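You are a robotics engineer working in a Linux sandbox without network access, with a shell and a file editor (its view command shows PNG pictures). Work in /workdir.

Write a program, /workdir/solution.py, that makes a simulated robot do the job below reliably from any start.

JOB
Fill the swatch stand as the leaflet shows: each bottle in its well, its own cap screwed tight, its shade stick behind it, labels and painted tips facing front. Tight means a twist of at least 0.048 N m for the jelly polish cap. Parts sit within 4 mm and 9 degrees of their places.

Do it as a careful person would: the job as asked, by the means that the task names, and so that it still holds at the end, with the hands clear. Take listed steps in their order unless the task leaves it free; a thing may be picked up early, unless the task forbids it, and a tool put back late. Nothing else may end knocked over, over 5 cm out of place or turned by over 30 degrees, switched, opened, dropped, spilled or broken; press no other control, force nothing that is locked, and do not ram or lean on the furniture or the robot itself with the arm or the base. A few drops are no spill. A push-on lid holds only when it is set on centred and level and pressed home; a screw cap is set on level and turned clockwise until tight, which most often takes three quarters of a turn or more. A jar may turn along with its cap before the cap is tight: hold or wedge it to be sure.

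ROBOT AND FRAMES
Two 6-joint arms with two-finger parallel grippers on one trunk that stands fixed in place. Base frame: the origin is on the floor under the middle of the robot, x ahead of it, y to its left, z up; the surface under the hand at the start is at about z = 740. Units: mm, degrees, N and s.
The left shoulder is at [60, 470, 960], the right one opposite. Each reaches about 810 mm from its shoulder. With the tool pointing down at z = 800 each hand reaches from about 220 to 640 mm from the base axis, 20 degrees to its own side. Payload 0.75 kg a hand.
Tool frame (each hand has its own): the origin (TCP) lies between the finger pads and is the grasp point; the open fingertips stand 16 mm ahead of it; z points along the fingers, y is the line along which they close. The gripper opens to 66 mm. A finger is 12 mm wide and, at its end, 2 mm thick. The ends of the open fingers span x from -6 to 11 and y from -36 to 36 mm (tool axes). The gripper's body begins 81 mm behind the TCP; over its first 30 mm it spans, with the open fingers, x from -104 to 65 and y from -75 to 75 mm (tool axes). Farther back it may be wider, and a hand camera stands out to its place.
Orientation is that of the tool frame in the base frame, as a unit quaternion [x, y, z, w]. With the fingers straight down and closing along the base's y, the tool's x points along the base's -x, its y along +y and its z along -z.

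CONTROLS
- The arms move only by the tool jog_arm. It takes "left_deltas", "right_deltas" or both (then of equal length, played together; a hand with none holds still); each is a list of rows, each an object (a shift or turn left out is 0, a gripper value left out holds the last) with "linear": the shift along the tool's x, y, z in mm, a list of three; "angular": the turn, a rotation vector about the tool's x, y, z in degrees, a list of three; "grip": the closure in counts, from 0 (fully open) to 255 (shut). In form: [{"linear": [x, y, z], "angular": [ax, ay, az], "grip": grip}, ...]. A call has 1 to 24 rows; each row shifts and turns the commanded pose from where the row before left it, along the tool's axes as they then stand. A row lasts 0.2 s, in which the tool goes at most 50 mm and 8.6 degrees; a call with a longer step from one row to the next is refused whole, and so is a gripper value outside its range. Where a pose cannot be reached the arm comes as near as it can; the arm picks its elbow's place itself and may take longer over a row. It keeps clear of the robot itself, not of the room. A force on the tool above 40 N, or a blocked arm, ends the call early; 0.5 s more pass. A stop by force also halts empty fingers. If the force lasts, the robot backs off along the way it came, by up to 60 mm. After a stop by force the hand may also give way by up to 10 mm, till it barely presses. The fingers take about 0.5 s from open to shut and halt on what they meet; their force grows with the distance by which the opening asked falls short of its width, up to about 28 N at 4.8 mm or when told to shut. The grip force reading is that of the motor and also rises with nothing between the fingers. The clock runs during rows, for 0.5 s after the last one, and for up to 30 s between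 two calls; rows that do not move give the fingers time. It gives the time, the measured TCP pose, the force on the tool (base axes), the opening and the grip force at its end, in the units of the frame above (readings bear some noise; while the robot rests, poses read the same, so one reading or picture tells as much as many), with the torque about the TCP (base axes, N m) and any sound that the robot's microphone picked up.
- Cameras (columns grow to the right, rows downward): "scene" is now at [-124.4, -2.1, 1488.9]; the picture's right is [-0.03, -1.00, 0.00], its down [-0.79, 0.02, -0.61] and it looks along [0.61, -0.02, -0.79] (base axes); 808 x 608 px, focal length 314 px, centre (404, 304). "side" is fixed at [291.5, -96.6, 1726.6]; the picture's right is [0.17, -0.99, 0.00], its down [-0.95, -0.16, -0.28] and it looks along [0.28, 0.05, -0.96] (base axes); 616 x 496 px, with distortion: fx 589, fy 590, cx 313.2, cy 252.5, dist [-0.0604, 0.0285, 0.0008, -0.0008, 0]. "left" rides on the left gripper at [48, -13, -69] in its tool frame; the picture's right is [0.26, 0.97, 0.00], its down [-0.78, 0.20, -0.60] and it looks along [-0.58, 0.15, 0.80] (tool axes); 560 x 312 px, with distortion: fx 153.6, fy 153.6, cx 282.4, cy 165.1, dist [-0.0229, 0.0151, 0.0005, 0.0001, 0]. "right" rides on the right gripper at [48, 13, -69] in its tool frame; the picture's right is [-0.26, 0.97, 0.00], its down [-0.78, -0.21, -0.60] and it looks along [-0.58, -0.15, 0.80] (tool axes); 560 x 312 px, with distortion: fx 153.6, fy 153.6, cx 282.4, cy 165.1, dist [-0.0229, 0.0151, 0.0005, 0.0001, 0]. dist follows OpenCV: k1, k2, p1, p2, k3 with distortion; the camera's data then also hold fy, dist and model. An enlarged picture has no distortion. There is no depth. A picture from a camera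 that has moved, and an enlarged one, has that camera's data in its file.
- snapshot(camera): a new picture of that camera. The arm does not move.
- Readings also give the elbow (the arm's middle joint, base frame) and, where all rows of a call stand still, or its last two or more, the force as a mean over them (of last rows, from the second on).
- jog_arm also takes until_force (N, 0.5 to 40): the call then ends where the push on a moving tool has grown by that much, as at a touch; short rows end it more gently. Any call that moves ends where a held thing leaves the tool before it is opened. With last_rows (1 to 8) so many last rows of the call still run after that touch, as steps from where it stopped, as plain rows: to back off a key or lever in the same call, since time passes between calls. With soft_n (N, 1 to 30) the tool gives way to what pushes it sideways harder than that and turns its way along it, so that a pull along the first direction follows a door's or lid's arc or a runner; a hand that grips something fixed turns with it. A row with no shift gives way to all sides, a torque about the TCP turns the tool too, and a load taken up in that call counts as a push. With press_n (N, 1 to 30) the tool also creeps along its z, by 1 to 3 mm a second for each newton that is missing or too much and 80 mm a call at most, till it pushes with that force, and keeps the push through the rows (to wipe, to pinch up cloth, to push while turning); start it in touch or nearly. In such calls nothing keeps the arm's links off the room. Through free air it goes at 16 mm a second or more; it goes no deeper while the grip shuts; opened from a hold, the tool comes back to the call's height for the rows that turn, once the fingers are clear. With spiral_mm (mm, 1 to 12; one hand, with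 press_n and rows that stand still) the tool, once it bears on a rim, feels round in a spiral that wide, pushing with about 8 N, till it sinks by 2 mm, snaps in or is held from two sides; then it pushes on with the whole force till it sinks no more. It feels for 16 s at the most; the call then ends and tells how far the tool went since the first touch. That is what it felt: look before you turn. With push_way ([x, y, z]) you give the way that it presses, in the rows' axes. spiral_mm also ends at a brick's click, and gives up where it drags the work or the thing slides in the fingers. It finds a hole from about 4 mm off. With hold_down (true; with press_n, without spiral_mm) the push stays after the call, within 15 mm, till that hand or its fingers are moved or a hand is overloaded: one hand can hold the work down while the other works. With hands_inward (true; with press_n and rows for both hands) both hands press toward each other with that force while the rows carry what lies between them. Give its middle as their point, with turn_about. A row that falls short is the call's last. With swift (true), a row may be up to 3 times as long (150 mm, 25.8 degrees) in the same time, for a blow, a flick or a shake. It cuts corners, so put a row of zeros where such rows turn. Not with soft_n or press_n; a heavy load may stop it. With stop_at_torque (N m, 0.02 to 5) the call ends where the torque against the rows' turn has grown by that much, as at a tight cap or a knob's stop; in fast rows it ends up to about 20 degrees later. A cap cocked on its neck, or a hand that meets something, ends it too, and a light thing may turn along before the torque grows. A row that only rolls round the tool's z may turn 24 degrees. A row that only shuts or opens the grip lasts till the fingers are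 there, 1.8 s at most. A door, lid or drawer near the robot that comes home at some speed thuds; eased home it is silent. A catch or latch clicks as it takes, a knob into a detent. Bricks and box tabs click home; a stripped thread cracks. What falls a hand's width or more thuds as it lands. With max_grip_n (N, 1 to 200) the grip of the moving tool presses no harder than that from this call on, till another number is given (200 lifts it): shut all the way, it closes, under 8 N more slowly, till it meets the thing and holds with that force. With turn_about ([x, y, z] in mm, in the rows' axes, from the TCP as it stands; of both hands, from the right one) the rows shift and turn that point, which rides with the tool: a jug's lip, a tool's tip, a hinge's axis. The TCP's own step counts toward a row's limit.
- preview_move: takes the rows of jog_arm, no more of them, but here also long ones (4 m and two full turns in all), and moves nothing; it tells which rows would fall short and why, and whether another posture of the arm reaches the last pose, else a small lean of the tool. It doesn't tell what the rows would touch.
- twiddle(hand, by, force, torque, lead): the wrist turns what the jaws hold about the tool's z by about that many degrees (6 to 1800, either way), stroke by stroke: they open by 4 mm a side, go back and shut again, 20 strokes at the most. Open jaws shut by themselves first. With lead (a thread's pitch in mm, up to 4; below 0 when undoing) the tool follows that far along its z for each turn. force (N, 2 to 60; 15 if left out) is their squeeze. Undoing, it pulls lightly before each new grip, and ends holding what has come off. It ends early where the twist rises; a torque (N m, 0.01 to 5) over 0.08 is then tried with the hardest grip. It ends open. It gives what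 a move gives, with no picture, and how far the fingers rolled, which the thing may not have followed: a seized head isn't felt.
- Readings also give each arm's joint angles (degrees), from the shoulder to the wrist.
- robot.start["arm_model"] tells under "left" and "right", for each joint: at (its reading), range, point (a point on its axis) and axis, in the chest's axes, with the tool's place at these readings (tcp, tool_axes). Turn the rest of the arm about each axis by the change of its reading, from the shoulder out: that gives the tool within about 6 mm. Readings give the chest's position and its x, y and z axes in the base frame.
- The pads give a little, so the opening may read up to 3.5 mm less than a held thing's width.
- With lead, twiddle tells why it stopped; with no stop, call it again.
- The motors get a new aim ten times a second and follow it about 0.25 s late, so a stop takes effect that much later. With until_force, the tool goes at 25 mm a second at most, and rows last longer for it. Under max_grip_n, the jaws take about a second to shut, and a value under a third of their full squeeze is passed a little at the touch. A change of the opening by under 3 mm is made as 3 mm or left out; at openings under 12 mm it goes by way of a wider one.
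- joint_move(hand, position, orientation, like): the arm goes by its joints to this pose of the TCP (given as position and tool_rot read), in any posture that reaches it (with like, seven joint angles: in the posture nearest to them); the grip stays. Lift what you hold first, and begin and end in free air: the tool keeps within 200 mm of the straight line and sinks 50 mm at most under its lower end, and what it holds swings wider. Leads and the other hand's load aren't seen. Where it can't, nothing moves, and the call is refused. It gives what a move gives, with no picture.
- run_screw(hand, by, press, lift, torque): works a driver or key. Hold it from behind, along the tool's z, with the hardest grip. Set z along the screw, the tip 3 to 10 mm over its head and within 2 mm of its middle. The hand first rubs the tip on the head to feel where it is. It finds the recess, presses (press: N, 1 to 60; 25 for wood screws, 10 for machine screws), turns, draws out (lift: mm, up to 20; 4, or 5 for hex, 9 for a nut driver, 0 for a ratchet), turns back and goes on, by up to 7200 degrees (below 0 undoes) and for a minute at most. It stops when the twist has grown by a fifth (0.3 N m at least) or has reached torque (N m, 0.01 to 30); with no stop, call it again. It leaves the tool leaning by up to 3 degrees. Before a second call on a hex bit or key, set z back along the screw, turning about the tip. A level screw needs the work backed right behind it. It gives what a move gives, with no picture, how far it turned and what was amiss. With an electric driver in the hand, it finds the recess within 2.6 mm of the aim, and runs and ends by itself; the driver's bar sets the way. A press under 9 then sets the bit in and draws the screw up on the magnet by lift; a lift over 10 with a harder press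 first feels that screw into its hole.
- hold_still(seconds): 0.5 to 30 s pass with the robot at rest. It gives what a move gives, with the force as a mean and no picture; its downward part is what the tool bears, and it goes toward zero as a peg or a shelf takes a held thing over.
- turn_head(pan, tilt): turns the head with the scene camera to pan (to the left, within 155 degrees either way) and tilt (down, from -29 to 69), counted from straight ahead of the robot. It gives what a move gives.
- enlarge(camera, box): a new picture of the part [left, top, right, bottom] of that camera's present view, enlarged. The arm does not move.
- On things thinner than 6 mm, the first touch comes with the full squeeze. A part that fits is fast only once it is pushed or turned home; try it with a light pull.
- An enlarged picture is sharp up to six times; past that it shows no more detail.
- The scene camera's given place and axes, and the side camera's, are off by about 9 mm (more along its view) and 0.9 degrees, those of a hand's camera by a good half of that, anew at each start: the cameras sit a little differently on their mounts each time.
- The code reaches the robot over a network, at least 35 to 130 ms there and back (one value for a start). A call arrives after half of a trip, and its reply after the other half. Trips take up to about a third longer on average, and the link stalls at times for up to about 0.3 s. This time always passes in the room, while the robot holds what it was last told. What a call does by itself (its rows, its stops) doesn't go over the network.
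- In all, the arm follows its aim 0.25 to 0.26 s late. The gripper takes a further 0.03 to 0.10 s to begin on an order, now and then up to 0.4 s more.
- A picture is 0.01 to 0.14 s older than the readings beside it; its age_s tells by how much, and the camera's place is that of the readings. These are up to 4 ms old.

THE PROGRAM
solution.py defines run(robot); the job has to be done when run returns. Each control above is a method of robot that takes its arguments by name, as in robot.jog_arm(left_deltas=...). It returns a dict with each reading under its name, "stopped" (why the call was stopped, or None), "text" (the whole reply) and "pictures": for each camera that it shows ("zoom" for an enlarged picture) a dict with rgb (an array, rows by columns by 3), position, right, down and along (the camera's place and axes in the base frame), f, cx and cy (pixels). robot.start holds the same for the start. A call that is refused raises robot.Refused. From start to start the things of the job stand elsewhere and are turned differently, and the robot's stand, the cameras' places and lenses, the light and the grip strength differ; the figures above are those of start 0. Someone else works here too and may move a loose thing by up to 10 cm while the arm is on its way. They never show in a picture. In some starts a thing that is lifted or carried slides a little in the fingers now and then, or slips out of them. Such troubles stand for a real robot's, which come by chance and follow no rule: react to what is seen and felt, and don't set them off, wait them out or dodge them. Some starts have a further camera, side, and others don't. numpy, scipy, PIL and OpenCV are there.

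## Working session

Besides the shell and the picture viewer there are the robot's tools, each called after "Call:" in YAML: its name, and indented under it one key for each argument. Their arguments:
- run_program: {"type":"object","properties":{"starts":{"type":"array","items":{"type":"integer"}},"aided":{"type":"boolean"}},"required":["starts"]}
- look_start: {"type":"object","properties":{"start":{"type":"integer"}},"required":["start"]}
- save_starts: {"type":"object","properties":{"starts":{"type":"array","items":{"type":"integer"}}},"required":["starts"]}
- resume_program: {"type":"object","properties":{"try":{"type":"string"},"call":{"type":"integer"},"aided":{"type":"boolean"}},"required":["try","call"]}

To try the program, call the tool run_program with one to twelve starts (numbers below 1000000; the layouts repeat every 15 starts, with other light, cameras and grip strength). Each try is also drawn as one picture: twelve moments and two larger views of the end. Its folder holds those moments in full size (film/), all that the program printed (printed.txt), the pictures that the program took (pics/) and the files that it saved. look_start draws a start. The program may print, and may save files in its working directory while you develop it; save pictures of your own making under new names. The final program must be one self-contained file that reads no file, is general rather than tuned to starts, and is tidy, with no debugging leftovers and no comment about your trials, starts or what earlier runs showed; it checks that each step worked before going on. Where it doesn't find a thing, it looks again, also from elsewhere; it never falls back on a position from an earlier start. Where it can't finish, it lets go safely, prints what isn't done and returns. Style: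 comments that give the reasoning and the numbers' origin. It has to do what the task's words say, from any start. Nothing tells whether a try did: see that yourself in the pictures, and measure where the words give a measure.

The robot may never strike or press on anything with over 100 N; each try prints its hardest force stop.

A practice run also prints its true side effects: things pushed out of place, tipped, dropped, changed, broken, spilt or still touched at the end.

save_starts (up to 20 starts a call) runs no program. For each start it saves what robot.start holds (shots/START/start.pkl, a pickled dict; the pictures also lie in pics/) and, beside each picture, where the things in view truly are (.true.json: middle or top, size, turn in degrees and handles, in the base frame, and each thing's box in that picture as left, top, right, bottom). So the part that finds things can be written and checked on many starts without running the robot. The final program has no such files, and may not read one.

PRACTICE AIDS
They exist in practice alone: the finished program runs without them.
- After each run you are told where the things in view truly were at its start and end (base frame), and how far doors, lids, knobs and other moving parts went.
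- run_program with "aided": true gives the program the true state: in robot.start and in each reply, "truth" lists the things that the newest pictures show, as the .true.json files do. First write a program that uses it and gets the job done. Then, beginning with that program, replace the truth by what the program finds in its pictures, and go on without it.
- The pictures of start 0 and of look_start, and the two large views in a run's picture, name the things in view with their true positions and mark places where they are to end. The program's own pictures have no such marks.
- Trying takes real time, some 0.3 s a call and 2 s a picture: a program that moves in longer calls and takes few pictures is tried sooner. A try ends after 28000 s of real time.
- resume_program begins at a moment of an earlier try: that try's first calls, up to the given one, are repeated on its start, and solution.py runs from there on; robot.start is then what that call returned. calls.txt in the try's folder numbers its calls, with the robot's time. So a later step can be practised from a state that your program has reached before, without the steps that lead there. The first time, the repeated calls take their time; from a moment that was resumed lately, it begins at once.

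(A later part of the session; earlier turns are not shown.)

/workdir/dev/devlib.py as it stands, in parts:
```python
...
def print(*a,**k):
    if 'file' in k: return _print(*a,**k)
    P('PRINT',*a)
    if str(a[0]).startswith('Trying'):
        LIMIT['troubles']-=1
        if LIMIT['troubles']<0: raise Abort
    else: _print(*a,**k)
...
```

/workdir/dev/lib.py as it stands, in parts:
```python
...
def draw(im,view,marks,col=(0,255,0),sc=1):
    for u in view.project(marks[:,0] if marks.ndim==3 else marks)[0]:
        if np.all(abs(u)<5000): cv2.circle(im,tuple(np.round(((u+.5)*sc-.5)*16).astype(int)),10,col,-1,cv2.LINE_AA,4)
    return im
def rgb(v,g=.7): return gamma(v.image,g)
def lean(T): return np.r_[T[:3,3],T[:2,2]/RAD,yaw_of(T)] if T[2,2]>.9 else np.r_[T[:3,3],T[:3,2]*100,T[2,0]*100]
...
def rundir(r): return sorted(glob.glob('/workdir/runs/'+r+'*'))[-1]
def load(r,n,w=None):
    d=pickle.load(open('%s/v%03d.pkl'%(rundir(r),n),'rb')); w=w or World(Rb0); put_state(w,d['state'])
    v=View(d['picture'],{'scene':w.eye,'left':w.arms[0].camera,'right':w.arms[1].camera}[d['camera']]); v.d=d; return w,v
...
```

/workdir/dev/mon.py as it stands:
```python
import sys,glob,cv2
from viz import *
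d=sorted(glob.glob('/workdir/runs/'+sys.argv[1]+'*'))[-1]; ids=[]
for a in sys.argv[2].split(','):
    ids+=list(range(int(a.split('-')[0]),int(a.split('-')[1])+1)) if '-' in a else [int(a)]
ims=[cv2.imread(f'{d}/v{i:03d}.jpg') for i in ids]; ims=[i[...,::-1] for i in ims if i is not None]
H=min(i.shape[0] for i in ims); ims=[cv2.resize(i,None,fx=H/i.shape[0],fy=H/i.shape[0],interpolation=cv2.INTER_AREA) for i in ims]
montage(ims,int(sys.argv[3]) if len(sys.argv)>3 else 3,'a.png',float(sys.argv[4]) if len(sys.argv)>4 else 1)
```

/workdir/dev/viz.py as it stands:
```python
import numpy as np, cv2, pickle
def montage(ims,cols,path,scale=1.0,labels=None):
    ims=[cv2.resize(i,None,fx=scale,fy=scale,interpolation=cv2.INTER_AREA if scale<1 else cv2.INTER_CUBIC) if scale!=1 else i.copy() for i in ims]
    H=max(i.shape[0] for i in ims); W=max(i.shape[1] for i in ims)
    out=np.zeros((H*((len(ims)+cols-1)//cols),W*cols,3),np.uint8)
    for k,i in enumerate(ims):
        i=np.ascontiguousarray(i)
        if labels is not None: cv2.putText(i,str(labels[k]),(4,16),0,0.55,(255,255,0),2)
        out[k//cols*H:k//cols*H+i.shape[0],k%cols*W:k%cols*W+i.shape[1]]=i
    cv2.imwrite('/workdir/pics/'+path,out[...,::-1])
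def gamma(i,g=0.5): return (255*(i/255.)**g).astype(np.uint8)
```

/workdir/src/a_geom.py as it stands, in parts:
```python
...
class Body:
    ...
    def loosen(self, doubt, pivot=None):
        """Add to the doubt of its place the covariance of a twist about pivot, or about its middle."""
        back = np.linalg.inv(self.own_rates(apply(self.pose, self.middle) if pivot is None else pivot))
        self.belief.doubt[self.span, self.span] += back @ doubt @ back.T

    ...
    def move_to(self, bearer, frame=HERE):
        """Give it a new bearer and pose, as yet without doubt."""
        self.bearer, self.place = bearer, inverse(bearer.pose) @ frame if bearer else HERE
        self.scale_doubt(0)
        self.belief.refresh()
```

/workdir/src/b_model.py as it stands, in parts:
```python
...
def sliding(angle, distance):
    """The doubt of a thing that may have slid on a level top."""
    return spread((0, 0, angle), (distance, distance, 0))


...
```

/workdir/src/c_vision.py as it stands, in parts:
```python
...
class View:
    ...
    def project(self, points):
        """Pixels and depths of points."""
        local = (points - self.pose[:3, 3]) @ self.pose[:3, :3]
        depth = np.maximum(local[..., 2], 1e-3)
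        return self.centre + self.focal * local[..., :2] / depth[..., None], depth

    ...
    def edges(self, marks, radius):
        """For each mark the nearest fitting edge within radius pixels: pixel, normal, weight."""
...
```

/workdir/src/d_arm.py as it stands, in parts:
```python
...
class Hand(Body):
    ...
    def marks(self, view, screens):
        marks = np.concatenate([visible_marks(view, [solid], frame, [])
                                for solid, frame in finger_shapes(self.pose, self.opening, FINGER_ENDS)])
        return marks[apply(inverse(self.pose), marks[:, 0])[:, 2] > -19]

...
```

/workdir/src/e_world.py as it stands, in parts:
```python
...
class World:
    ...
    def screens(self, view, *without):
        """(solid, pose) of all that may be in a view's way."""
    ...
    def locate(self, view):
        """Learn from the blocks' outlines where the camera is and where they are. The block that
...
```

```bash
cd /workdir && for k in 143 147 148; do echo == $k; awk '/^PUT cap/{f=1} /^TAKE/{f=0} f' runs/035_start$k/out.txt | cut -c1-215 | head -22; done
```

```text
== 143
PUT cap 01 Snow  #83 clock 168 real 227 cpu 29 stand [-0.3  0.7  0.2]
 plan right tilt 53 res 13 elbow 53 [ -1. 115.  20.   0.   0.  30.] final cpu 0.0
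  held 26 27 #87 98.7. 0.9 95.76 11.5 0.89/0.72 d [ 0.3  0.5  0.2  1.2  2.  -1.3] at [  0.2 117.8  61.9   0.7   0.   30.4] TRUE-est [-1.8 -0.8 -0.2] y-59.0 t0
   nudge (-1.4 -1.0 -2)
  held 28 29 #90 97.6. 0.2 97.48 6.0 0.86/0.72/0.88/0.75/0.88/0.80 d [ 0.   0.2  0.1 -0.2 -0.4  0.4] at [ -0.3 119.3  54.7   0.5   0.1  30.8] TRUE-est [-1.2 -0.3  0. ] y-59.0 t0
   nudge (0.4 0.1 -0) v(0.9 -0.3 -3.1) v(1.1 -0.5 -5.1)
  held 30 31 #95 98.6. 0.4 97.67 0.3 0.87/0.78 d [-0.   0.   0.1 -0.5  0.3 -0.5] at [  0.6 114.9  45.4   0.3   0.4  29.8] TRUE-est [-1.1 -0.9 -0.7] y-60.0 t1
  ENTERED 8
   nudge (-0.2 -1.3 -1)
  held 32 33 #98 97.7. 0.3 97.47 0.1 1.00/0.93 d [-0.   0.   0.1 -0.3  0.2 -0.2] at [ -0.2 114.8  31.2   0.1  -0.1  30. ] TRUE-est [-1.3 -0.8  0.5] y-60.0 t1
   nudge (-0.5 -0.3 -1) v(-0.2 -0.1 -0.7)
  held 34 35 #102 97.7. 0.2 97.57 1.3 1.00/0.93 d [-0.1  0.   0.1  0.2 -0.2 -0.1] at [ -0.5 114.9  26.2   0.2   0.2  30.1] TRUE-est [-1.  -0.9 -0.5] y-60.0 t1
   nudge ^(0.4 2.1 10.4) (0.6 -0.2 0) v(0.7 0.6 0.2)
  held 36 37 #107 97.6. 0.3 97.04 0.0 0.98/0.94 d [ 0.   0.1  0.  -0.2  0.5 -0.3] at [  0.3 116.3  26.9  -0.1   0.2  30.1] TRUE-est [-0.8 -1.3 -0.2] y-60.0 t1
   nudge ^(2.7 4.1 13.3) (-0.3 0.5 1) v(-0.5 0.9 0.0)
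  held 38 39 #112 97.7. 0.3 97.65 0.8 1.00/0.92 d [-0.1  0.   0.1  0.1 -0.1  0.2] at [ -0.8 116.3  27.2   0.   -0.1  30.4] TRUE-est [-0.7 -1.3 -0.5] y-60.0 t1
   nudge ^(0.5 2.6 8.8) (-0.8 0.2 0) (0.3 -0.7 -0) (-0.3 -0.1 -0) v(1.0 -0.6 -4.0)
  held 40 41 #119 96.7. 0.3 97.65 0.2 0.98/0.90 d [ 0.1 -0.   0.  -0.1  0.4 -0.4] at [  0.8 115.2  22.7   0.3   0.1  30. ] TRUE-est [-0.4 -1.2  0. ] y-60.0 t1
  ENTERED 24
  lower [ 0.1 -0.3  0.1  1.4  1.7  2.5] at [  1.  117.1  21.5]
  see 42 #123 97.7. 0.5 0.83/0.79 d [-0.3  0.1 -0.   0.3  0.3 -0. ] at [ -0.3 116.2  20.    0.1   0.3   0.3] TRUE-est [ 0.8 -0.2  1.7] y-59.0 t0
PUT cap 03 Ice  #250 clock 475 real 757 cpu 74 stand [-0.9 -0.6  0.3]
== 147
PUT cap 01 Snow  #84 clock 169 real 226 cpu 33 stand [-1.2 -0.4  0.2]
 plan right tilt 57 res 7 elbow 42 [ -2. 114.  20.   0.   0. -15.] final cpu 0.0
  held 27 28 #88 97.6. 2.9 97.6. 6.7 0.88/0.67/0.87/0.81/0.87/0.78 d [-0.2  0.7  0.  -1.4  0.7 -2.3] at [ -3.3 113.7  59.7   1.5   0.9 -14.7] TRUE-est [ 0.6  0.2 -1. ] y-104.0 t2
   nudge (0.3 -1.1 -1)
  held 29 30 #91 97.6. 0.1 99.5. 0.8 0.89/0.72 d [ 0.1  0.  -0.1  0.6  0.3 -0.2] at [  0.5 114.2  54.9   0.2   0.3 -14.8] TRUE-est [ 0.  -0.2 -0.2] y-104.0 t0
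   nudge (0.2 -0.2 -1) v(-0.3 -0.0 -1.3) v(-0.8 0.3 -2.5) v(-1.2 0.3 -4.2)
  held 31 32 #97 97.6. 0.5 98.67 0.3 0.89/0.77 d [ 0.1  0.2 -0.  -0.2  0.2 -0.5] at [ -2.6 114.5  46.2   0.4   0.1 -15.3] TRUE-est [ 0.1 -0.5 -0.5] y-105.0 t1
  ENTERED 9
   nudge (-0.4 -0.1 0)
  held 33 34 #100 97.5. 0.5 87.59 0.2 1.00/0.90 d [ 0.   0.1  0.  -0.2 -0.  -0.4] at [ -1.6 115.3  32.    0.4  -0.2 -14.5] TRUE-est [ 0.  -1.2 -0.3] y-104.0 t1
   nudge (-0.9 0.5 0) (-0.4 0.3 1) v(-0.4 0.4 0.4)
  held 35 36 #105 98.5. 0.1 98.67 2.7 1.00/0.90 d [ 0.1  0.1 -0.   0.4  0.2  0. ] at [ -1.7 115.3  27.5   0.2   0.3 -15. ] TRUE-est [-0.8 -1.4 -0.8] y-104.0 t0
   nudge ^(-0.0 1.7 11.0) (-1.4 -1.2 -1) (0.7 0.8 0) (-0.2 0.7 1) (0.1 0.6 -1) v(0.2 1.4 -0.3)
  held 37 38 #113 98.6. 0.4 98.57 0.4 1.00/0.92 d [-0.  -0.1 -0.  -0.1  0.4 -0.5] at [ -0.8 116.4  26.2   0.1   0.2 -15.1] TRUE-est [-0.7 -1.5 -0.5] y-105.0 t0
   nudge ^(1.7 2.8 10.7) (0.2 -0.8 0) (0.1 0.4 1) v(-1.6 -0.1 -1.3) v(-1.7 -0.8 -3.9)
  held 39 40 #120 98.7. 0.3 98.76 1.9 1.00/0.90 d [ 0.2 -0.  -0.   0.4  0.2 -0.2] at [ -2.7 114.4  22.9   0.2   0.4 -14.9] TRUE-est [-0.8 -1.4 -0.2] y-104.0 t0
  ENTERED 23
  lower [0.2 0.2 0.  0.2 0.8 2.9] at [ -0.7 115.6  21.9]
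  see 41 #124 98.7. 0.7 0.99 d [-0.3 -0.2 -0.   0.2  0.2  2.2] at [ -0.1 115.8  22.2  -0.2   0.3   0.1] TRUE-est [-0.4 -0.8 -0.5] y-105.0 t0
PUT cap 03 Ice  #253 clock 474 real 767 cpu 67 stand [-0.1  1.   0.2]
 plan right tilt 43 res 16 elbow 58 [ 0. 24. 20.  0.  0. 75.] final cpu 0.0
  held 92 93 #257 98.5. 1.9 987.7 2.7 0.66/0.69/0.86/0.56/0.84/0.64 d [ 0.1  0.7 -0.3  0.7  1.8 -0.1] at [ 0.4 27.  62.6  1.3 -0.2 74.8] TRUE-est [-1.   0.1 -1.9] y-15.0 t2
== 148
PUT cap 05 Dusk  #109 clock 223 real 306 cpu 39 stand [-0.3 -0.  -0.1]
 plan right tilt 35 res 17 elbow 72 [ -0. -68.  20.   0.   0. -30.] final cpu 0.1
  held 38 39 #113 88.49 1.3 989.5 2.5 0.90/0.68/0.92/0.65/0.92/0.63 d [ 0.4  0.3  0.   0.4  1.1 -0.7] at [  0.9 -68.6  63.3   0.6   0.2 -30.1] TRUE-est [ -61.5 -121.4  -57.6] y-90.0 t0
   nudge (-0.8 -1.1 -0)
  held 40 41 #116 98... 0.2 989.5 0.3 0.89/0.67/0.91/0.68/0.89/0.73 d [ 0.1  0.1  0.1  0.1 -0.2 -0. ] at [  1.2 -68.8  55.7   0.   -0.  -29.7] TRUE-est [ -61.7 -121.2  -50. ] y-90.0 t0
   nudge (-0.1 -0.7 -1) (-0.2 -0.4 -1) v(-1.0 -0.5 -2.9) v(-1.4 -0.9 -5.8)
  held 42 43 #122 98... 0.2 989.5 0.1 0.86/0.63/0.82/0.69/0.84/0.66 d [ 0.1  0.   0.1 -0.5  0.5 -0.1] at [ -0.9 -68.4  45.1   1.    0.4 -30.2] TRUE-est [ -59.7 -121.6  -39.4] y-90.0 t0
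  ENTERED 9
   nudge (-0.8 -0.5 -1)
  held 44 45 #125 99... 0.3 988.5 0.1 0.86/0.76 d [ 0.1 -0.  -0.1  0.   0.   0.2] at [  0.7 -67.7  31.4  -0.1   0.3 -30.1] TRUE-est [ -61.2 -122.3  -25.7] y-90.0 t0
   nudge (0.1 -0.6 0) v(-0.1 -0.4 -1.9) v(-0.7 -0.1 -4.9)
  held 46 47 #130 98... 0.1 988.5 0.1 0.86/0.65/0.88/0.67/0.88/0.64 d [-0.   0.   0.  -0.1  0.2  0. ] at [ -0.5 -67.6  22.1   0.8   0.3 -30.2] TRUE-est [ -60.1 -122.4  -16.4] y-90.0 t0
  ENTERED 8
  see 48 #133 98..7 0.2 0.83 d [-0.3  0.  -0.   0.3  0.6  1.9] at [ -0.5 -67.7  21.9   0.    0.3  -0.1] TRUE-est [ -60.  -122.4  -16.2] y-90.0 t0
PUT cap 01 Snow  #261 clock 515 real 796 cpu 85 stand [-2.   0.5  0.4]
 plan right tilt 57 res 8 elbow 43 [ -3. 115.  20.   0.   0. -30.] final cpu 0.0
  held 95 96 #265 99.8. 0.8 98.7. 5.1 0.91/0.71 d [-0.   0.2  0.  -0.1  0.7 -0.3] at [ -2.3 114.3  63.6   0.4   0.4 -29.9] TRUE-est [ 0.8 -0.4 -0.9] y-121.0 t1
   nudge (-0.7 -1.1 -2)
  held 97 98 #268 98.6. 0.3 99.56 0.7 0.91/0.68/0.90/0.67/0.90/0.69 d [ 0.2  0.1 -0.   0.1  0.  -0.3] at [ -2.1 114.9  54.1   0.6  -0.1 -29.6] TRUE-est [ 0.5  0.1 -0.4] y-120.0 t1
   nudge (-0.9 -0.8 -1) (0.1 0.9 1) (0.1 0.3 -1) v(0.1 0.7 -2.0) v(0.5 0.5 -2.9) v(1.1 0.4 -2.4)
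  held 99 100 #276 97.6. 0.1 99.58 2.2 0.88/0.67/0.90/0.62/0.90/0.63 d [ 0.2  0.1 -0.   0.6  0.1 -0. ] at [ -0.9 115.5  48.6  -0.4  -0.  -30.1] TRUE-est [-0.5  0.5 -0.9] y-121.0 t0
   nudge ^(3.0 2.4 7.7) (-0.4 -0.3 -0) v(-0.7 -0.8 -4.2)
```

```bash
cd /workdir && grep -n -E "FIND|  cal|mount" runs/035_start148/out.txt | cut -c1-520; sed -n 75p runs/035_start148/out.txt; cd dev; python mon.py 035_start148 0,49,50,53 2 1
```

```text
1:FIND #8 [0, 1, 2] b1:9[-11 235 -24   0   0  -4] b2:10[-61 190 -24   0   0  -2] b3:9[-11 280 -24   0   0  -1] b4:9[-61 280 -24   0   0  -1] b5:6[   4  195  -24    0    0 -143] b6:7[-80 240 -24   0   0  79] c1:8 c2:10 c3:9 c4:10 c5:9 c6:9 s1:7 s2:9 s3:8 s4:9 s5:8 s6:8 blocks [0. 0. 0.] [-0.5  0.  -0. ] [ 0.  -0.2 -0. ] [0.1 0.  0. ] [-0.3 -0.3  0. ]
2:mount left 1.00 [ 0.5  1.2 -0.4  1.5 -0.5 -5.2]
3:  cal 3 99.58 [ 0.3 -0.9 -2.4  8.6 -8.8  1.7] bias [ 0.   0.  -0.  -0.8 -0.5 -1.9] base [585.6 -51.2 772.9   0.    0.   -0. ] stand [-0.4  0.  -0. ]
4:  cal 4 89.67 [ 0.1 -0.5  0.5  0.3 -0.1 -0.8] bias [ 0.  -0.3 -0.5 -1.   0.1 -2. ] base [585.5 -50.  780.7   0.   -0.   -0.3] stand [-0.4  0.1 -0. ]
5:  cal 5 9966. [-1.   0.1  0.2 -0.2 -1.4  2.4] bias [-0.  -0.1 -0.5 -0.2 -0.3 -2.5] base [584.5 -51.2 776.7   0.1  -0.   -0.7] stand [-0.2 -0.1 -0. ]
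6:  cal 6 99.5. [ 0.4 -0.2 -0.1  1.2  0.8  0.7] bias [ 0.   0.  -0.7 -0.4 -0.1 -2.2] base [585.1 -51.4 776.3   0.1   0.   -0.4] stand [-0.2 -0.  -0. ]
7:mount right 1.00 [ 0.2  0.9 -0.2 -5.7  2.2  5.5]
8:  cal 7 99958 [ 2.6 -1.2 -5.5  6.  -9.4  3.3] bias [-0.1 -0.3 -0.3  0.7 -1.4  4.5] base [586.9 -43.1 774.8   0.    0.    0.5] stand [-0.1 -0.1 -0. ]
9:  cal 8 79845 [-0.1 -0.4 -0.1 -0.1 -0.7 -0.9] bias [-0.1 -0.4 -0.6  0.8 -0.9  4.4] base [586.9 -42.8 778.2   0.1  -0.    0.5] stand [-0.  0.  0.]
10:  cal 9 899.6 [ 0.8  0.2 -0.1 -0.6  1.   0.4] bias [-0.1 -0.5 -0.5  1.  -0.9  4.6] base [586.3 -43.3 778.2   0.1   0.    0.3] stand [ 0.1 -0.   0. ]
11:  cal 10 999.6 [-0.2 -0.   0.1 -0.1 -1.5 -0.1] bias [-0.1 -0.4 -0.7  1.  -0.8  4.5] base [587.1 -42.7 778.1   0.1   0.1   0.4] stand [ 0.  -0.1  0. ]
80:FIND #150 [50, 51, 52] b1:8[-11 235 -24   0   0  -3] b2:10[-61 190 -24   0   0  -1] b3:9[-11 280 -24   0   0   0] b4:9[-61 280 -24   0   0   0] b5:20 b6:7[-80 240 -24   0   0  79] c1:9 c2:10 c3:10 c4:10 c5:18 c6:9 s1:7 s2:7[ 109  245  -31   96   26    0 -100] s3:8 s4:5[ 111  288  -31   96   28    0 -100] s5:7[ 109  199  -31  100    9    0 -100] s6:8 blocks [0. 0. 0.] [-0.8 -0.1 -0.1] [-0.4 -0.3  0.1] [ 1.4 21.8  0.3] [ 0.3 -0.2 -0.1]
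85:FIND #156 [53, 54, 55] b1:9[-11 235 -24   0   0  -2] b2:10[-61 190 -24   0   0   0] b3:9[-11 280 -24   0   0   0] b4:9[-61 280 -24   0   0   0] b5:20 b6:7[-80 240 -24   0   0  79] c1:9 c2:10 c3:10 c4:10 c5:18 c6:9 s1:7 s2:9 s3:8 s4:9 s5:8 s6:8 blocks [0. 0. 0.] [-0.8 -0.1 -0.1] [-0.3 -0.2  0.1] [-0.2  0.   0. ] [ 0.1 -0.2 -0.1]
  see 49 #139 9..5. 1.8 0.03/0.03/0.59/0.59/0.29/0.27/0.45/0.26/0.37/0.64/0.52/0.81/0.43/0.62/0.55/0.50/0.21/0.25/0.30/0.33/0.78/0.51/0.38/0.30/0.50/0.40/0.72/0.38/0.37/0.33/0.28/0.20 d [-109.9   32.7  104.8  287.5 -261.    -8.6] at [ 388.4  -47.8  -30.2  -82.5   56.5   -0.2 -100. ] TRUE-est [-264.6 -175.4   58.4] y-90.0 t3
```

View /workdir/pics/a.png

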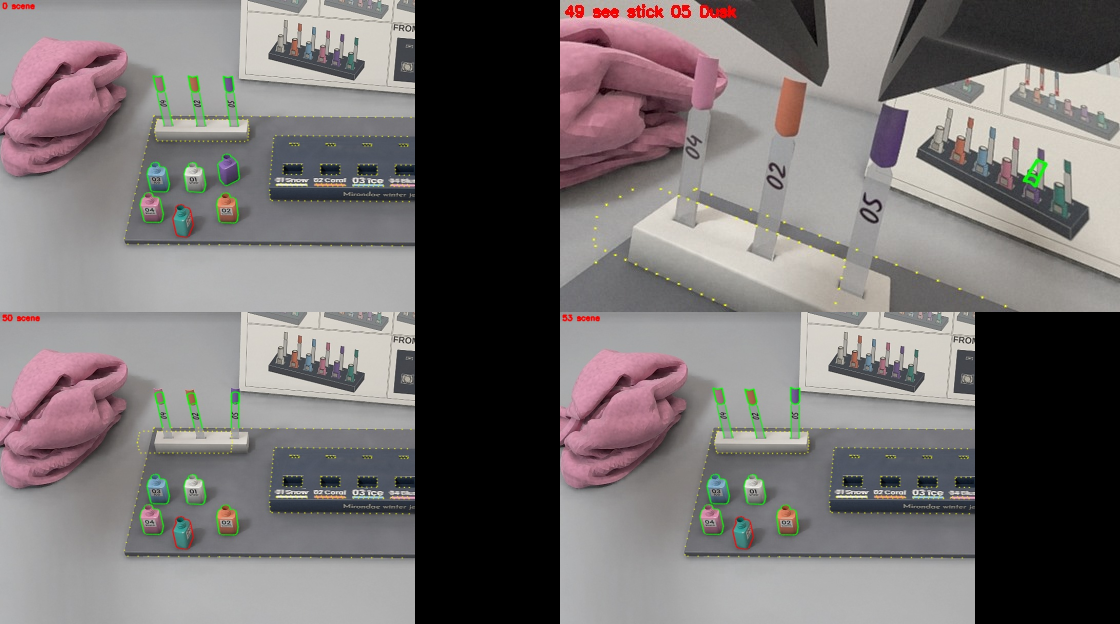

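```bash
cd /workdir/dev && cat > h1.py <<'E'
from lib import *
r=sys.argv[1]; w=World(Rb0); last=None
for f in sorted(glob.glob(rundir(r)+'/v*.pkl')):
    n=int(f[-7:-4]); w,v=load(r,n,w)
    cur=np.array([lean(b.place)[[0,1,5]] for b in w.kit.loose[1:]])
    if last is not None and abs(cur-last).max()>float(sys.argv[2]): print(n-1,prev,cur.ravel())
    last=cur; prev=v.d['tag']+' '+v.d['camera']
E
for k in 143 147 148 149; do echo $k; python h1.py 035_start$k 1.5; done
```

```text
143
4 cal left [-0.28  0.07 -0.03  0.09 -0.12 -0.05 -0.29  0.2  -0.01  2.47 -1.34 -0.56]
15 held bottle 01 Snow left [ 0.05 -0.06 -0.04  0.1  -0.22 -0.02 -1.06  4.22 -0.59  1.64  0.17 -0.4 ]
16 held bottle 01 Snow right [ 0.11  0.11  0.06  0.12 -0.18 -0.02  0.71  2.14  0.15  1.64  0.23 -0.4 ]
21 see bottle 01 Snow left [-0.44  0.64  0.2   0.13 -0.16 -0.02  6.42  1.38  1.18  1.64  0.25 -0.4 ]
26 held cap 01 Snow right [-0.38  0.38  0.24  0.09  0.17 -0.02  2.01  2.89  0.28  1.2   0.45 -0.36]
27 held cap 01 Snow left [ 1.33  5.16  0.58  0.17  0.18 -0.02  0.05  3.32 -0.11  1.74  0.57 -0.45]
28 held cap 01 Snow right [-0.43  0.48  0.29  0.17  0.17 -0.02 -0.05  3.26 -0.12  1.73  0.56 -0.45]
29 held cap 01 Snow left [ 0.01  0.45  0.2   0.24  0.17 -0.02  0.6   1.27  0.07  1.79  0.48 -0.41]
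36 held cap 01 Snow right [-0.18  0.61  0.22  0.27  0.17 -0.02 -0.37  6.09 -0.37  1.65  0.39 -0.38]
37 held cap 01 Snow left [-0.12  1.01  0.27  0.28  0.17 -0.02 -0.61  6.36 -0.37 -2.69 -7.07  1.48]
38 held cap 01 Snow right [-0.25  0.86  0.19  0.28  0.17 -0.02 -2.34  6.97 -0.76 -2.7  -7.13  1.48]
39 held cap 01 Snow left [ 0.16  0.91  0.25  0.29  0.17 -0.02  0.86  2.26  0.16 -3.36 -8.52  1.77]
43 see stick 01 Snow right [-0.12  0.93  0.27  0.34  0.16 -0.02  1.47  2.26  0.3   0.56 -3.62  0.53]
48 held stick 01 Snow right [ 5.44  8.16 -0.38  0.32  0.16 -0.01  1.45  2.32  0.27  0.12 -2.    0.17]
49 held stick 01 Snow left [-0.6   2.04  0.17  0.34  0.17 -0.02  1.52  2.27  0.27  0.16 -2.04  0.17]
50 held stick 01 Snow right [ 2.38 12.12 -0.58  0.34  0.17 -0.02  1.52  2.29  0.27  0.16 -2.03  0.17]
51 held stick 01 Snow left [-0.47  2.24  0.09  0.35  0.17 -0.02  1.58  2.5   0.24  0.19 -2.03  0.17]
64 held stick 01 Snow right [-0.65  0.65  0.28  0.34  0.17 -0.02  0.96  6.7   0.52  0.22 -2.06  0.17]
66 see bottle 03 Ice left [-0.64  0.23  0.3   0.34  0.16 -0.02  8.98 -1.71  1.73  0.21 -2.12  0.18]
69 held bottle 03 Ice left [-0.67  0.05  0.29  0.34  0.16 -0.02 12.36 -3.    2.63  0.21 -2.15  0.18]
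70 held bottle 03 Ice left [-0.62  0.04  0.29  0.34  0.16 -0.02  3.53  2.51  1.97  0.21 -2.15  0.18]
71 held bottle 03 Ice right [-0.58 -0.    0.23  0.34  0.16 -0.02  0.79  6.04  0.32  0.21 -2.17  0.18]
75 held bottle 03 Ice right [-0.81 -0.07  0.15  0.34  0.16 -0.02 13.09  4.82  3.16  0.21 -2.16  0.18]
80 held bottle 03 Ice right [-0.5   0.16  0.15  0.33  0.16 -0.01 21.29  2.19  3.8   0.18 -2.11  0.18]
84 held bottle 03 Ice left [-0.2   0.22  0.2   0.34  3.05  0.92 21.33  2.17  3.85 -0.02 -1.95  0.23]
88 see cap 03 Ice right [-0.58 -0.43  0.34 -1.18 -0.03  0.34 20.28  1.57  3.99  0.06 -1.36  0.15]
92 held cap 03 Ice right [-0.81 -0.43  0.31 -1.21  0.04  0.27 29.31  2.29  5.41 -0.2  -1.14  0.16]
93 held cap 03 Ice left [-0.61 -0.42  0.27 -0.55 -3.15  0.2  29.39  2.35  5.38 -0.24 -1.2   0.15]
94 held cap 03 Ice right [-0.61 -0.24  0.27 -0.54 -3.02  0.19 36.13  5.55  5.53 -0.24 -1.1   0.15]
111 held stick 03 Ice left [-0.5   0.38  0.21 -1.08 -4.8   0.33 36.27  5.74  5.49 -0.32 -0.9   0.12]
147
3 cal left [-0.33  0.04 -0.02 -1.44 -2.2   0.51 -0.51  0.23 -0.08 -0.22 -0.28  0.01]
14 held bottle 01 Snow left [ 0.14 -0.11  0.01 -0.22 -0.83  0.07  6.76  0.14  0.34  0.07 -0.27 -0.03]
16 held bottle 01 Snow right [ 0.05 -0.05  0.04 -0.22 -0.81  0.07  3.06  1.31  0.7   0.06 -0.25 -0.03]
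17 held bottle 01 Snow left [ 0.09 -0.1   0.04 -0.22 -0.83  0.07  8.06  1.64  1.44  0.06 -0.27 -0.03]
18 held bottle 01 Snow right [-0.22 -0.1   0.05 -0.22 -0.78  0.08  3.63  1.12  0.87  0.06 -0.24 -0.03]
20 held bottle 01 Snow right [-1.35 -0.91  0.16 -0.2  -0.76  0.07  0.29 -2.11  0.45  0.06 -0.23 -0.03]
21 see bottle 01 Snow left [-1.27 -0.84  0.17 -0.2  -0.75  0.07  8.07  0.42  1.55  0.06 -0.22 -0.03]
23 see cap 01 Snow right [-1.32 -0.55  0.19 -0.44  0.03  0.12  7.47  0.38  1.53  2.32 -0.57  0.57]
24 see cap 01 Snow right [-1.34 -0.54  0.18 -0.48  0.15  0.13  7.76  0.26  1.58  0.43 -1.12  0.93]
25 see cap 01 Snow right [-1.38 -0.54  0.17 -0.49  0.22  0.15  7.96  0.17  1.63 -1.52 -1.7   1.26]
28 held cap 01 Snow left [-0.67 -0.2   0.13 -0.68  0.32  0.14  2.22 -0.7   0.75 -1.86 -1.58  1.2 ]
29 held cap 01 Snow right [-0.74 -0.35  0.13 -0.68  0.31  0.14  2.55  2.75  0.41 -1.86 -1.58  1.2 ]
30 held cap 01 Snow left [-0.52 -0.24  0.12 -0.68  0.32  0.14  0.35  0.59  0.22 -1.84 -1.58  1.2 ]
32 held cap 01 Snow left [-0.82  0.35  0.15 -0.66  0.32  0.14 -0.13  1.35  0.09 -1.6   0.58  0.4 ]
35 held cap 01 Snow right [-0.62  0.21  0.08 -0.66  0.31  0.14  4.98  2.88  0.79 -1.03  0.32  0.23]
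36 held cap 01 Snow left [-0.18  0.43  0.11 -0.65  0.32  0.14  3.53  1.35  0.68 -0.69  0.01  0.2 ]
41 see cap 01 Snow right [-0.19  0.39  0.08 -0.65  0.31  0.14  5.4   3.14  0.75 -0.43 -0.56  0.17]
46 held stick 01 Snow right [ 0.62  5.22 -0.53 -0.64  0.31  0.14  5.34  3.23  0.77 -0.18  0.46  0.02]
47 held stick 01 Snow left [-0.93  2.75  0.03 -0.64  0.32  0.14  5.4   3.44  0.71 -0.15  0.49  0.02]
57 held stick 01 Snow left [-0.66  2.4   0.11 -0.64  0.32  0.14  1.74  3.38  0.27 -0.13  0.5   0.02]
59 held stick 01 Snow left [-0.75 -0.33  0.09 -0.64  0.32  0.14  1.76  2.8   0.41 -0.12  0.51  0.02]
64 see bottle 03 Ice left [-0.73 -0.08  0.31 -0.64  0.32  0.14  8.87 -1.86  1.77 -0.13  0.49  0.02]
67 held bottle 03 Ice left [-0.79 -0.16  0.31 -0.64  0.32  0.14 13.77 -4.85  2.7  -0.13  0.49  0.02]
69 held bottle 03 Ice right [-1.5  -0.53  0.3  -0.64  0.32  0.14  0.49  6.89  0.6  -0.13  0.49  0.02]
71 held bottle 03 Ice right [-1.65 -0.47  0.23 -0.64  0.32  0.14  6.04 10.26  0.73 -0.13  0.49  0.02]
74 see bottle 03 Ice left [-1.75 -0.44  0.2  -0.64  0.32  0.14 -0.08  9.07 -0.46 -0.12  0.49  0.02]
75 see bottle 03 Ice right [-1.59 -0.24  0.22 -0.64  0.32  0.14 -3.43 10.92 -1.96 -0.15  0.52  0.02]
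76 see bottle 03 Ice right [-1.55 -0.2   0.22 -0.64  0.32  0.14 -4.97 12.16 -2.51 -0.16  0.54  0.02]
82 held bottle 03 Ice left [ 1.6   5.98  0.53 -0.63  0.32  0.14 -4.9  12.75 -2.66  0.2   0.31  0.03]
84 held bottle 03 Ice left [ 0.01  2.52  0.25 -0.63  0.31  0.14 -4.76 12.71 -2.64  0.43  0.43 -0.02]
87 see bottle 03 Ice right [ 0.27  2.72  0.26 -0.63  0.31  0.14 -4.73 12.7  -2.63 -4.    0.21  1.82]
88 see cap 03 Ice right [ 0.    1.07  0.22 -0.21  0.49  0.07 -4.68 12.56 -2.63 -5.09 -2.08  1.86]
92 held cap 03 Ice right [-0.4   0.85  0.22 -0.15  0.58  0.06 -4.35  9.7  -1.16 -4.6  -1.99  1.66]
93 held cap 03 Ice left [-0.32  0.86  0.24  0.44 -3.93 -0.02 -4.27  9.73 -1.15 -5.04 -2.08  1.73]
97 held cap 03 Ice left [-1.12  1.08  0.23  0.55 -3.91 -0.08 -4.25  9.57 -1.1  -3.5   0.57  0.74]
98 held cap 03 Ice right [-1.16  1.14  0.23  0.52 -3.84 -0.08 -1.97  4.88 -0.4  -3.53  0.55  0.74]
99 held cap 03 Ice left [-1.09  1.17  0.24  0.47 -3.86 -0.07 -1.98  4.85 -0.4  -1.96  0.73  0.35]
121 held stick 03 Ice left [-1.05  1.08  0.23 -0.52 -8.57  0.15 -1.73  4.92 -0.45 -0.5   0.18  0.09]
148
3 cal left [-0.4   0.03 -0.02  0.05 -0.17 -0.01 -1.67  4.74 -0.06 -0.27 -0.36  0.03]
4 cal left [-0.36  0.05 -0.03  0.05 -0.18 -0.01 -4.21  6.02 -1.17 -0.24 -0.41  0.02]
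5 cal left [-0.21 -0.05 -0.03  0.04 -0.24  0.02 -4.06  3.9  -1.03 -0.22 -0.45  0.02]
6 cal left [-0.18 -0.04 -0.03  0.04 -0.24  0.02 -1.7   0.35 -0.42 -0.22 -0.45  0.03]
13 see bottle 05 Dusk left [ 0.09 -0.14 -0.01 -0.15 -0.19  0.05  1.67  3.1   0.17  0.04 -0.24 -0.03]
14 held bottle 05 Dusk left [ 0.04 -0.15  0.   -0.15 -0.19  0.05  4.92  1.93  0.83  0.04 -0.24 -0.03]
16 held bottle 05 Dusk right [-1.16 -1.88 -0.03 -0.21 -0.17  0.05  4.77  1.99  0.82  0.04 -0.23 -0.03]
17 held bottle 05 Dusk left [-1.03 -0.11 -0.02 -0.22 -0.17  0.05  4.72  1.99  0.81  0.05 -0.22 -0.03]
29 held bottle 05 Dusk right [-0.46  0.6   0.02 -0.86 -0.76  0.23  4.66  2.02  0.8   8.49 -0.96 -0.46]
34 see cap 05 Dusk right [-0.33  0.22 -0.11 -0.84 -0.87  0.24  4.94  1.85  0.92  0.41  0.32  0.28]
37 held cap 05 Dusk right [-0.29 -0.04 -0.1  -0.33 -0.91  0.14  2.48  5.66  0.64  1.27  0.05 -0.  ]
38 held cap 05 Dusk right [-0.25 -0.09 -0.09 -0.17 -0.98  0.09 22.35 15.68  1.75  1.03 -0.47  0.  ]
49 see stick 05 Dusk left [-0.83  0.23 -0.11 -0.53 -0.88  0.15  1.54 21.5   0.32  1.64  0.08 -0.22]
53 scene scene [-0.8  -0.05 -0.13 -0.39 -0.24  0.11  0.19 -0.05  0.1   0.3  -0.22 -0.1 ]
60 held stick 05 Dusk left [-0.19 -1.76 -0.03  5.43 -4.57 -1.72  0.72 -0.48  0.22  0.07 -0.24 -0.06]
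72 held stick 05 Dusk left [-0.13 -0.11 -0.4   0.74 -1.74 -0.26  0.74 -0.51  0.22  0.1  -0.23 -0.07]
74 held stick 05 Dusk left [-0.42  0.27 -0.22  0.29 -1.76 -0.09  0.75 -0.51  0.23 -2.11 -8.52  1.3 ]
75 held stick 05 Dusk right [-0.34  0.31 -0.12  0.28 -1.7  -0.09  0.75 -0.51  0.23  0.53 -0.27 -0.17]
76 held stick 05 Dusk left [-0.36  0.34 -0.16  0.1  -1.83 -0.03  0.76 -0.51  0.23 -5.13 -7.24  2.06]
77 see stick 05 Dusk right [-0.33  0.26 -0.14  0.11 -1.83 -0.02  0.76 -0.51  0.23 -6.78 -5.15  2.33]
84 held bottle 01 Snow left [-0.35  0.04 -0.12  0.1  -1.93 -0.02  9.34  0.15  1.77 -6.76 -5.31  2.33]
85 held bottle 01 Snow right [-0.67 -0.01 -0.07  0.11 -1.91 -0.02  3.78  0.11  0.98 -6.76 -5.22  2.34]
91 see cap 01 Snow right [-1.83  0.59  0.39 -0.39 -0.15  0.08  2.96  1.04  0.76 -7.53 -4.19  2.46]
92 see cap 01 Snow right [-1.97  0.6   0.39 -0.45  0.05  0.08  2.93  1.07  0.75 -7.45 -2.68  1.73]
94 held cap 01 Snow right [-2.03  0.52  0.4  -0.46  0.28  0.09  2.93  1.07  0.76 -4.06 -1.08  0.81]
96 held cap 01 Snow left [-1.68  0.41  0.4  -0.41  0.29  0.09  0.35  0.06  0.22 -4.   -1.06  0.79]
98 held cap 01 Snow left [-1.67  0.38  0.39 -0.41  0.3   0.1  -0.75  0.8  -0.12 -2.07 -0.39  0.42]
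101 held cap 01 Snow right [-1.43  0.23  0.37 -0.43  0.3   0.1  -0.79  4.18 -0.43 -1.49 -0.25  0.35]
102 held cap 01 Snow left [-1.43  0.48  0.37 -0.43  0.3   0.11 -3.17  4.05 -0.82 -1.14 -0.17  0.31]
105 held cap 01 Snow right [-1.59  0.42  0.37 -0.44  0.3   0.11 -2.42  5.58 -0.81 -0.01 -0.67  0.02]
106 held cap 01 Snow left [-1.29  0.35  0.46 -0.44  0.3   0.11 -2.82  3.51 -0.92 -0.16 -0.13  0.01]
112 held stick 01 Snow right [-0.6   4.4  -0.03 -0.44  0.3   0.12 -2.28  3.3  -0.72 -0.22  0.38  0.05]
113 held stick 01 Snow left [-1.17  2.1   0.51 -0.44  0.31  0.12 -2.24  3.35 -0.72 -0.21  0.39  0.05]
123 held stick 01 Snow left [-1.58  1.04  0.48 -0.44  0.31  0.12 -0.16  2.61 -0.02 -0.21  0.4   0.05]
149
18 held bottle 01 Snow left [ 0.05  0.17 -0.02  0.05 -0.22  0.02  6.33  1.79  1.08 -0.05 -0.15 -0.04]
19 held bottle 01 Snow right [-0.21  0.15  0.    0.07 -0.21  0.02  2.73  1.23  0.67 -0.04 -0.13 -0.04]
20 held bottle 01 Snow left [-0.19  0.3   0.25  0.07 -0.23  0.02 11.38  0.16  2.06 -0.04 -0.14 -0.04]
21 held bottle 01 Snow right [-0.87  0.5   0.32  0.06 -0.21  0.02  4.31  0.88  1.   -0.04 -0.13 -0.04]
28 held cap 01 Snow left [ 1.71  3.26  0.48 -0.51  0.41  0.09  3.41  1.25  0.8   0.03  0.17 -0.08]
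29 held cap 01 Snow right [ 1.23  2.12  0.52 -0.49  0.42  0.09  0.76  5.59 -0.1   0.03  0.17 -0.08]
33 held cap 01 Snow right [-0.2   1.36  0.19 -0.49  0.42  0.1  -2.1   6.2  -0.72  0.26  0.21 -0.09]
44 held stick 01 Snow right [ 0.53  5.87 -0.47 -0.49  0.43  0.1  -1.54  4.49 -0.43  0.25  0.45 -0.03]
45 held stick 01 Snow left [ 0.02  3.16  0.19 -0.49  0.43  0.1  -1.54  4.48 -0.43  0.27  0.46 -0.03]
51 see stick 01 Snow left [-0.26  1.07  0.25 -0.49  0.43  0.1  -1.52  4.41 -0.42  0.28  0.46 -0.03]
56 held stick 01 Snow right [-0.31  1.22  0.25 -0.48  0.43  0.1   1.9   0.11  0.48  0.29  0.46 -0.03]
75 see bottle 03 Ice left [-0.96  0.34  0.24 -0.05  0.04 -0.01  6.48 -0.95  1.09 -0.02  0.01 -0.05]
76 see bottle 03 Ice left [-1.07  0.35  0.23 -0.02  0.03 -0.02  3.66 -0.47  0.72  0.02 -0.01 -0.05]
77 scene scene [-0.99  0.34  0.23 -0.02  0.03 -0.02  0.95 -0.11  0.25  0.02 -0.01 -0.05]
```

```bash
cd /workdir/dev && cat > h2.py <<'E'
from lib import *
ims=[]
for r,n in (('035_start148',56),('035_start148',58),('035_start147',14),('035_start143',66),('035_start149',41),('035_start148',3)):
    w,v=load(r,n)
    for b in w.kit.loose[2:]:
        b.move_to(b.bearer,w.kit.mat.pose); b.loosen(sliding(.2,.5))
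    sh=w.locate(v); im=rgb(v).copy(); sc=3; im=cv2.resize(im,None,fx=sc,fy=sc,interpolation=cv2.INTER_CUBIC)
    b=max(w.kit.holders,key=lambda b:len(b.marks(v,w.screens(v))))
    m=b.marks(v,w.screens(v)); f,nn,cl=v.edges(m,2); px=v.project(m[:,0])[0]; ok=(cl>.1)&(abs(((f-px)*nn).sum(1))<1.2)
    draw(im,v,m[ok],(0,255,0),sc); draw(im,v,m[~ok],(255,0,0),sc)
    c=((px.min(0)+px.max(0))/2*sc).astype(int); x0=np.clip(c[0]-400,0,im.shape[1]-800); y0=np.clip(c[1]-220,0,im.shape[0]-440)
    ims.append(im[y0:y0+440,x0:x0+800][::-1,::-1]); print(r,n,ok.mean(),lean(b.place))
montage(ims,2,'a.png',1)
E
python h2.py
```

```text
035_start148 56 0.927710843373494 [ 0.34 -0.16  0.    0.    0.    0.09]
035_start148 58 0.8723404255319149 [ 0.19 -0.26  0.    0.    0.    0.06]
035_start147 14 0.5 [ 5.68 -0.9   0.    0.    0.    0.7 ]
035_start143 66 0.6612903225806451 [-0.01  0.15  0.    0.    0.   -0.02]
035_start149 41 0.7291666666666666 [0.04 0.25 0.   0.   0.   0.01]
035_start148 3 0.847457627118644 [-0.13 -0.13  0.    0.    0.    0.01]
```

View /workdir/pics/a.png

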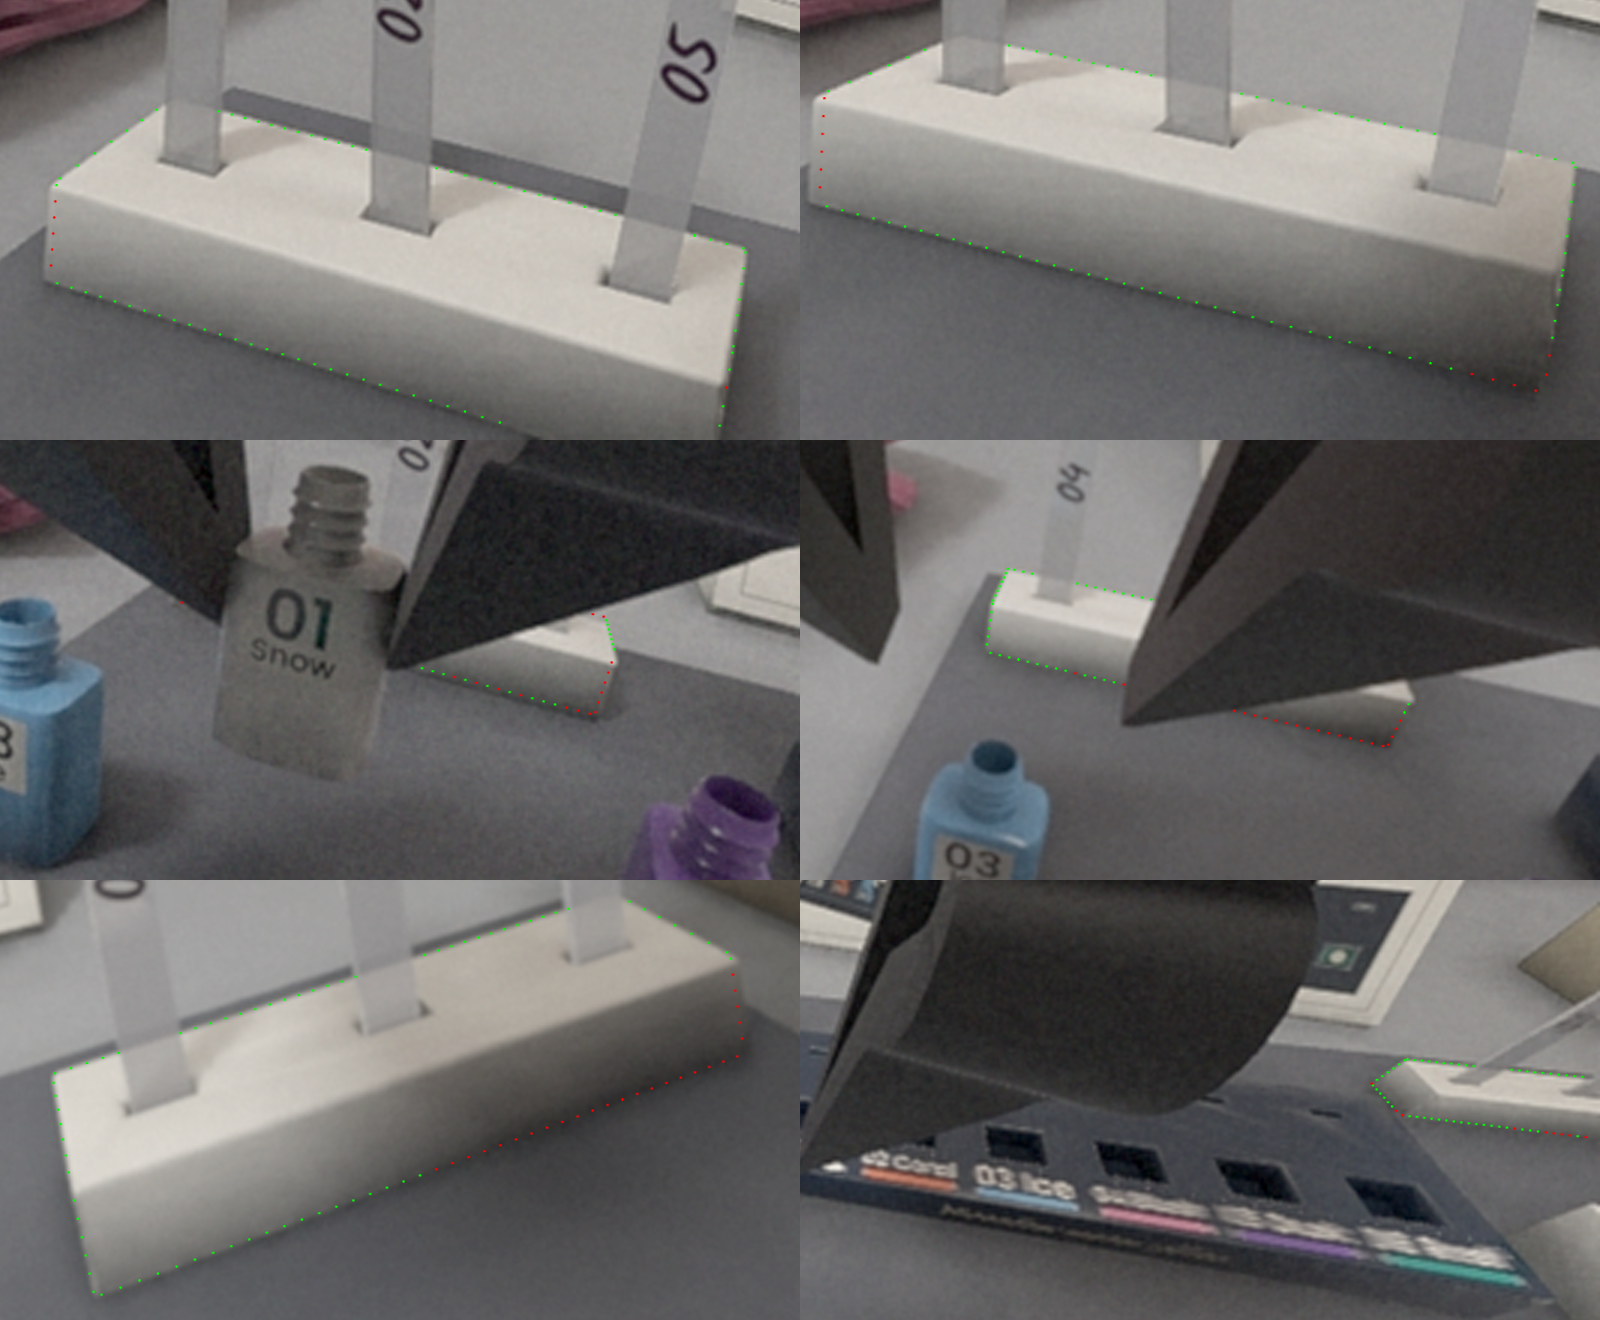

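```bash
cd /workdir/runs && ls -d * | tr '\n' ' '; echo; grep -h -E "^PRINT Trying" */out.txt | sed -E 's/[0-9]{2} [A-Z][a-z]+//; s/[0-9]+/N/g' | sort | uniq -c | sort -rn | head -20; grep -l -i -E "thud" */out.txt */calls.txt; grep -h "!!" */out.txt | cut -c1-140 | sed -E 's/[0-9.]+/N/g' | sort | uniq -c | sort -rn | head; ls 035_start148 | grep -v -E "^(ck|v[0-9])"; head -5 035_start148/calls.txt
```

```text
002_start1 003_start0 004_start0 005_start17 005_start2 006_start2 006_start33 007_start2 008_start11 008_start2 008_start3 008_start8 009_start2 010_start2 011_start2 012_start2 013_start2 014_start17 014_start2 015_start100 015_start101 015_start102 015_start103 015_start104 015_start105 015_start106 015_start109 015_start110 015_start111 015_start112 015_start113 016_start120 016_start123 016_start128 016_start131 017_start120 017_start131 018_start120 018_start131 019_start131 020_start131 021_start100 021_start101 021_start102 021_start104 022_start100 022_start101 022_start102 023_start100 024_start143 024_start145 024_start146 024_start147 025_start145 025_start146 026_start145 027_start145 028_start145 029_start145 029_start146 029_start147 030_start145 030_start146 031_start145 031_start146 032_start143 032_start145 032_start146 032_start147 033_start147 034_start143 034_start145 034_start147 034_start148 035_start143 035_start147 035_start148 035_start149 
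    150 PRINT Trying again, since there is no way to bring stick  to its place.
     92 PRINT Trying again, since there is no way to bring bottle  to its place.
     57 PRINT Trying again, since cap  is not where it was thought to be.
     44 PRINT Trying again, since there is no way to bring cap  to its place.
     34 PRINT Trying again, since bottle  is not where it was thought to be.
     18 PRINT Trying again, since stick  does not go all the way down.
     14 PRINT Trying again, since stick  does not go in.
      6 PRINT Trying again, since stick  is not in sight.
      5 PRINT Trying again, since the fingers shut to N mm on stick , not to N.
      5 PRINT Trying again, since bottle  is not in sight.
      4 PRINT Trying again, since stick  is not where it was thought to be.
      3 PRINT Trying again, since the right arm was stopped: stopped in row N (right hand): the held thing left the tool; the commanded pose is now the measured one.
      3 PRINT Trying again, since cap  is not in sight.
      3 PRINT Trying again, since bottle  does not go all the way down.
      2 PRINT Trying again, since the right arm was stopped in row N (right hand): the force on the tool passed its limit at N N (the readings are from after the stop); the commanded pose is now the measured one.
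      2 PRINT Trying again, since the left arm was stopped: stopped in row N (left hand): the held thing left the tool; the commanded pose is now the measured one.
      2 PRINT Trying again, since cap  does not go in.
      2 PRINT Trying again, since cap  does not go all the way down.
      1 PRINT Trying again, since the right arm was stopped: stopped in row N (right hand): the force on the tool passed its limit at N N (the readings are from after the stop); the commanded pose is now the measured one.
      1 PRINT Trying again, since the right arm was stopped: stopped in row N (right hand): the arm was blocked; the commanded pose is now the measured one.
016_start120/out.txt
016_start123/out.txt
     30    !! N jog_arm None ["right hand out of reach, approached as far as the arm can: row N (row N: the arm would meet the robot's body; short
     15    !! N jog_arm None ['right hand out of reach, approached as far as the arm can: row N (row N: joint N at its end (N is at the shoulder);
      5    !! N jog_arm None ['right hand out of reach, approached as far as the arm can: row N (row N: the arm is stretched; short by N mm and
      4    !! N jog_arm None ['right hand out of reach, approached as far as the arm can: row N (row N: the arm is stretched; short by N mm and 
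      3    !! N jog_arm stopped in row N (right hand): the force on the tool passed its limit at N N (the readings are from after the stop); the
      2    !! N jog_arm stopped in row N (right hand): the held thing left the tool; the commanded pose is now the measured one []
      2    !! N jog_arm stopped in row N (left hand): the arm was blocked; the commanded pose is now the measured one []
      2    !! N jog_arm None ['right hand out of reach, approached as far as the arm can: row N (row N: the arm is stretched; short by N mm an
      2    !! N jog_arm None ['right hand out of reach, approached as far as the arm can: row N (row N: joint N at its end (N is at the shoulder)
      2    !! N jog_arm None ['left hand out of reach, approached as far as the arm can: row N (row N: joint N at its end (N is at the shoulder);
calls.txt
film
film.png
out.txt
pics
printed.txt
runs.pkl
solution.py
1 2.0 s joint_move
2 4.6 s joint_move
3 5.8 s turn_head
4 5.9 s enlarge
5 14.7 s enlarge
```

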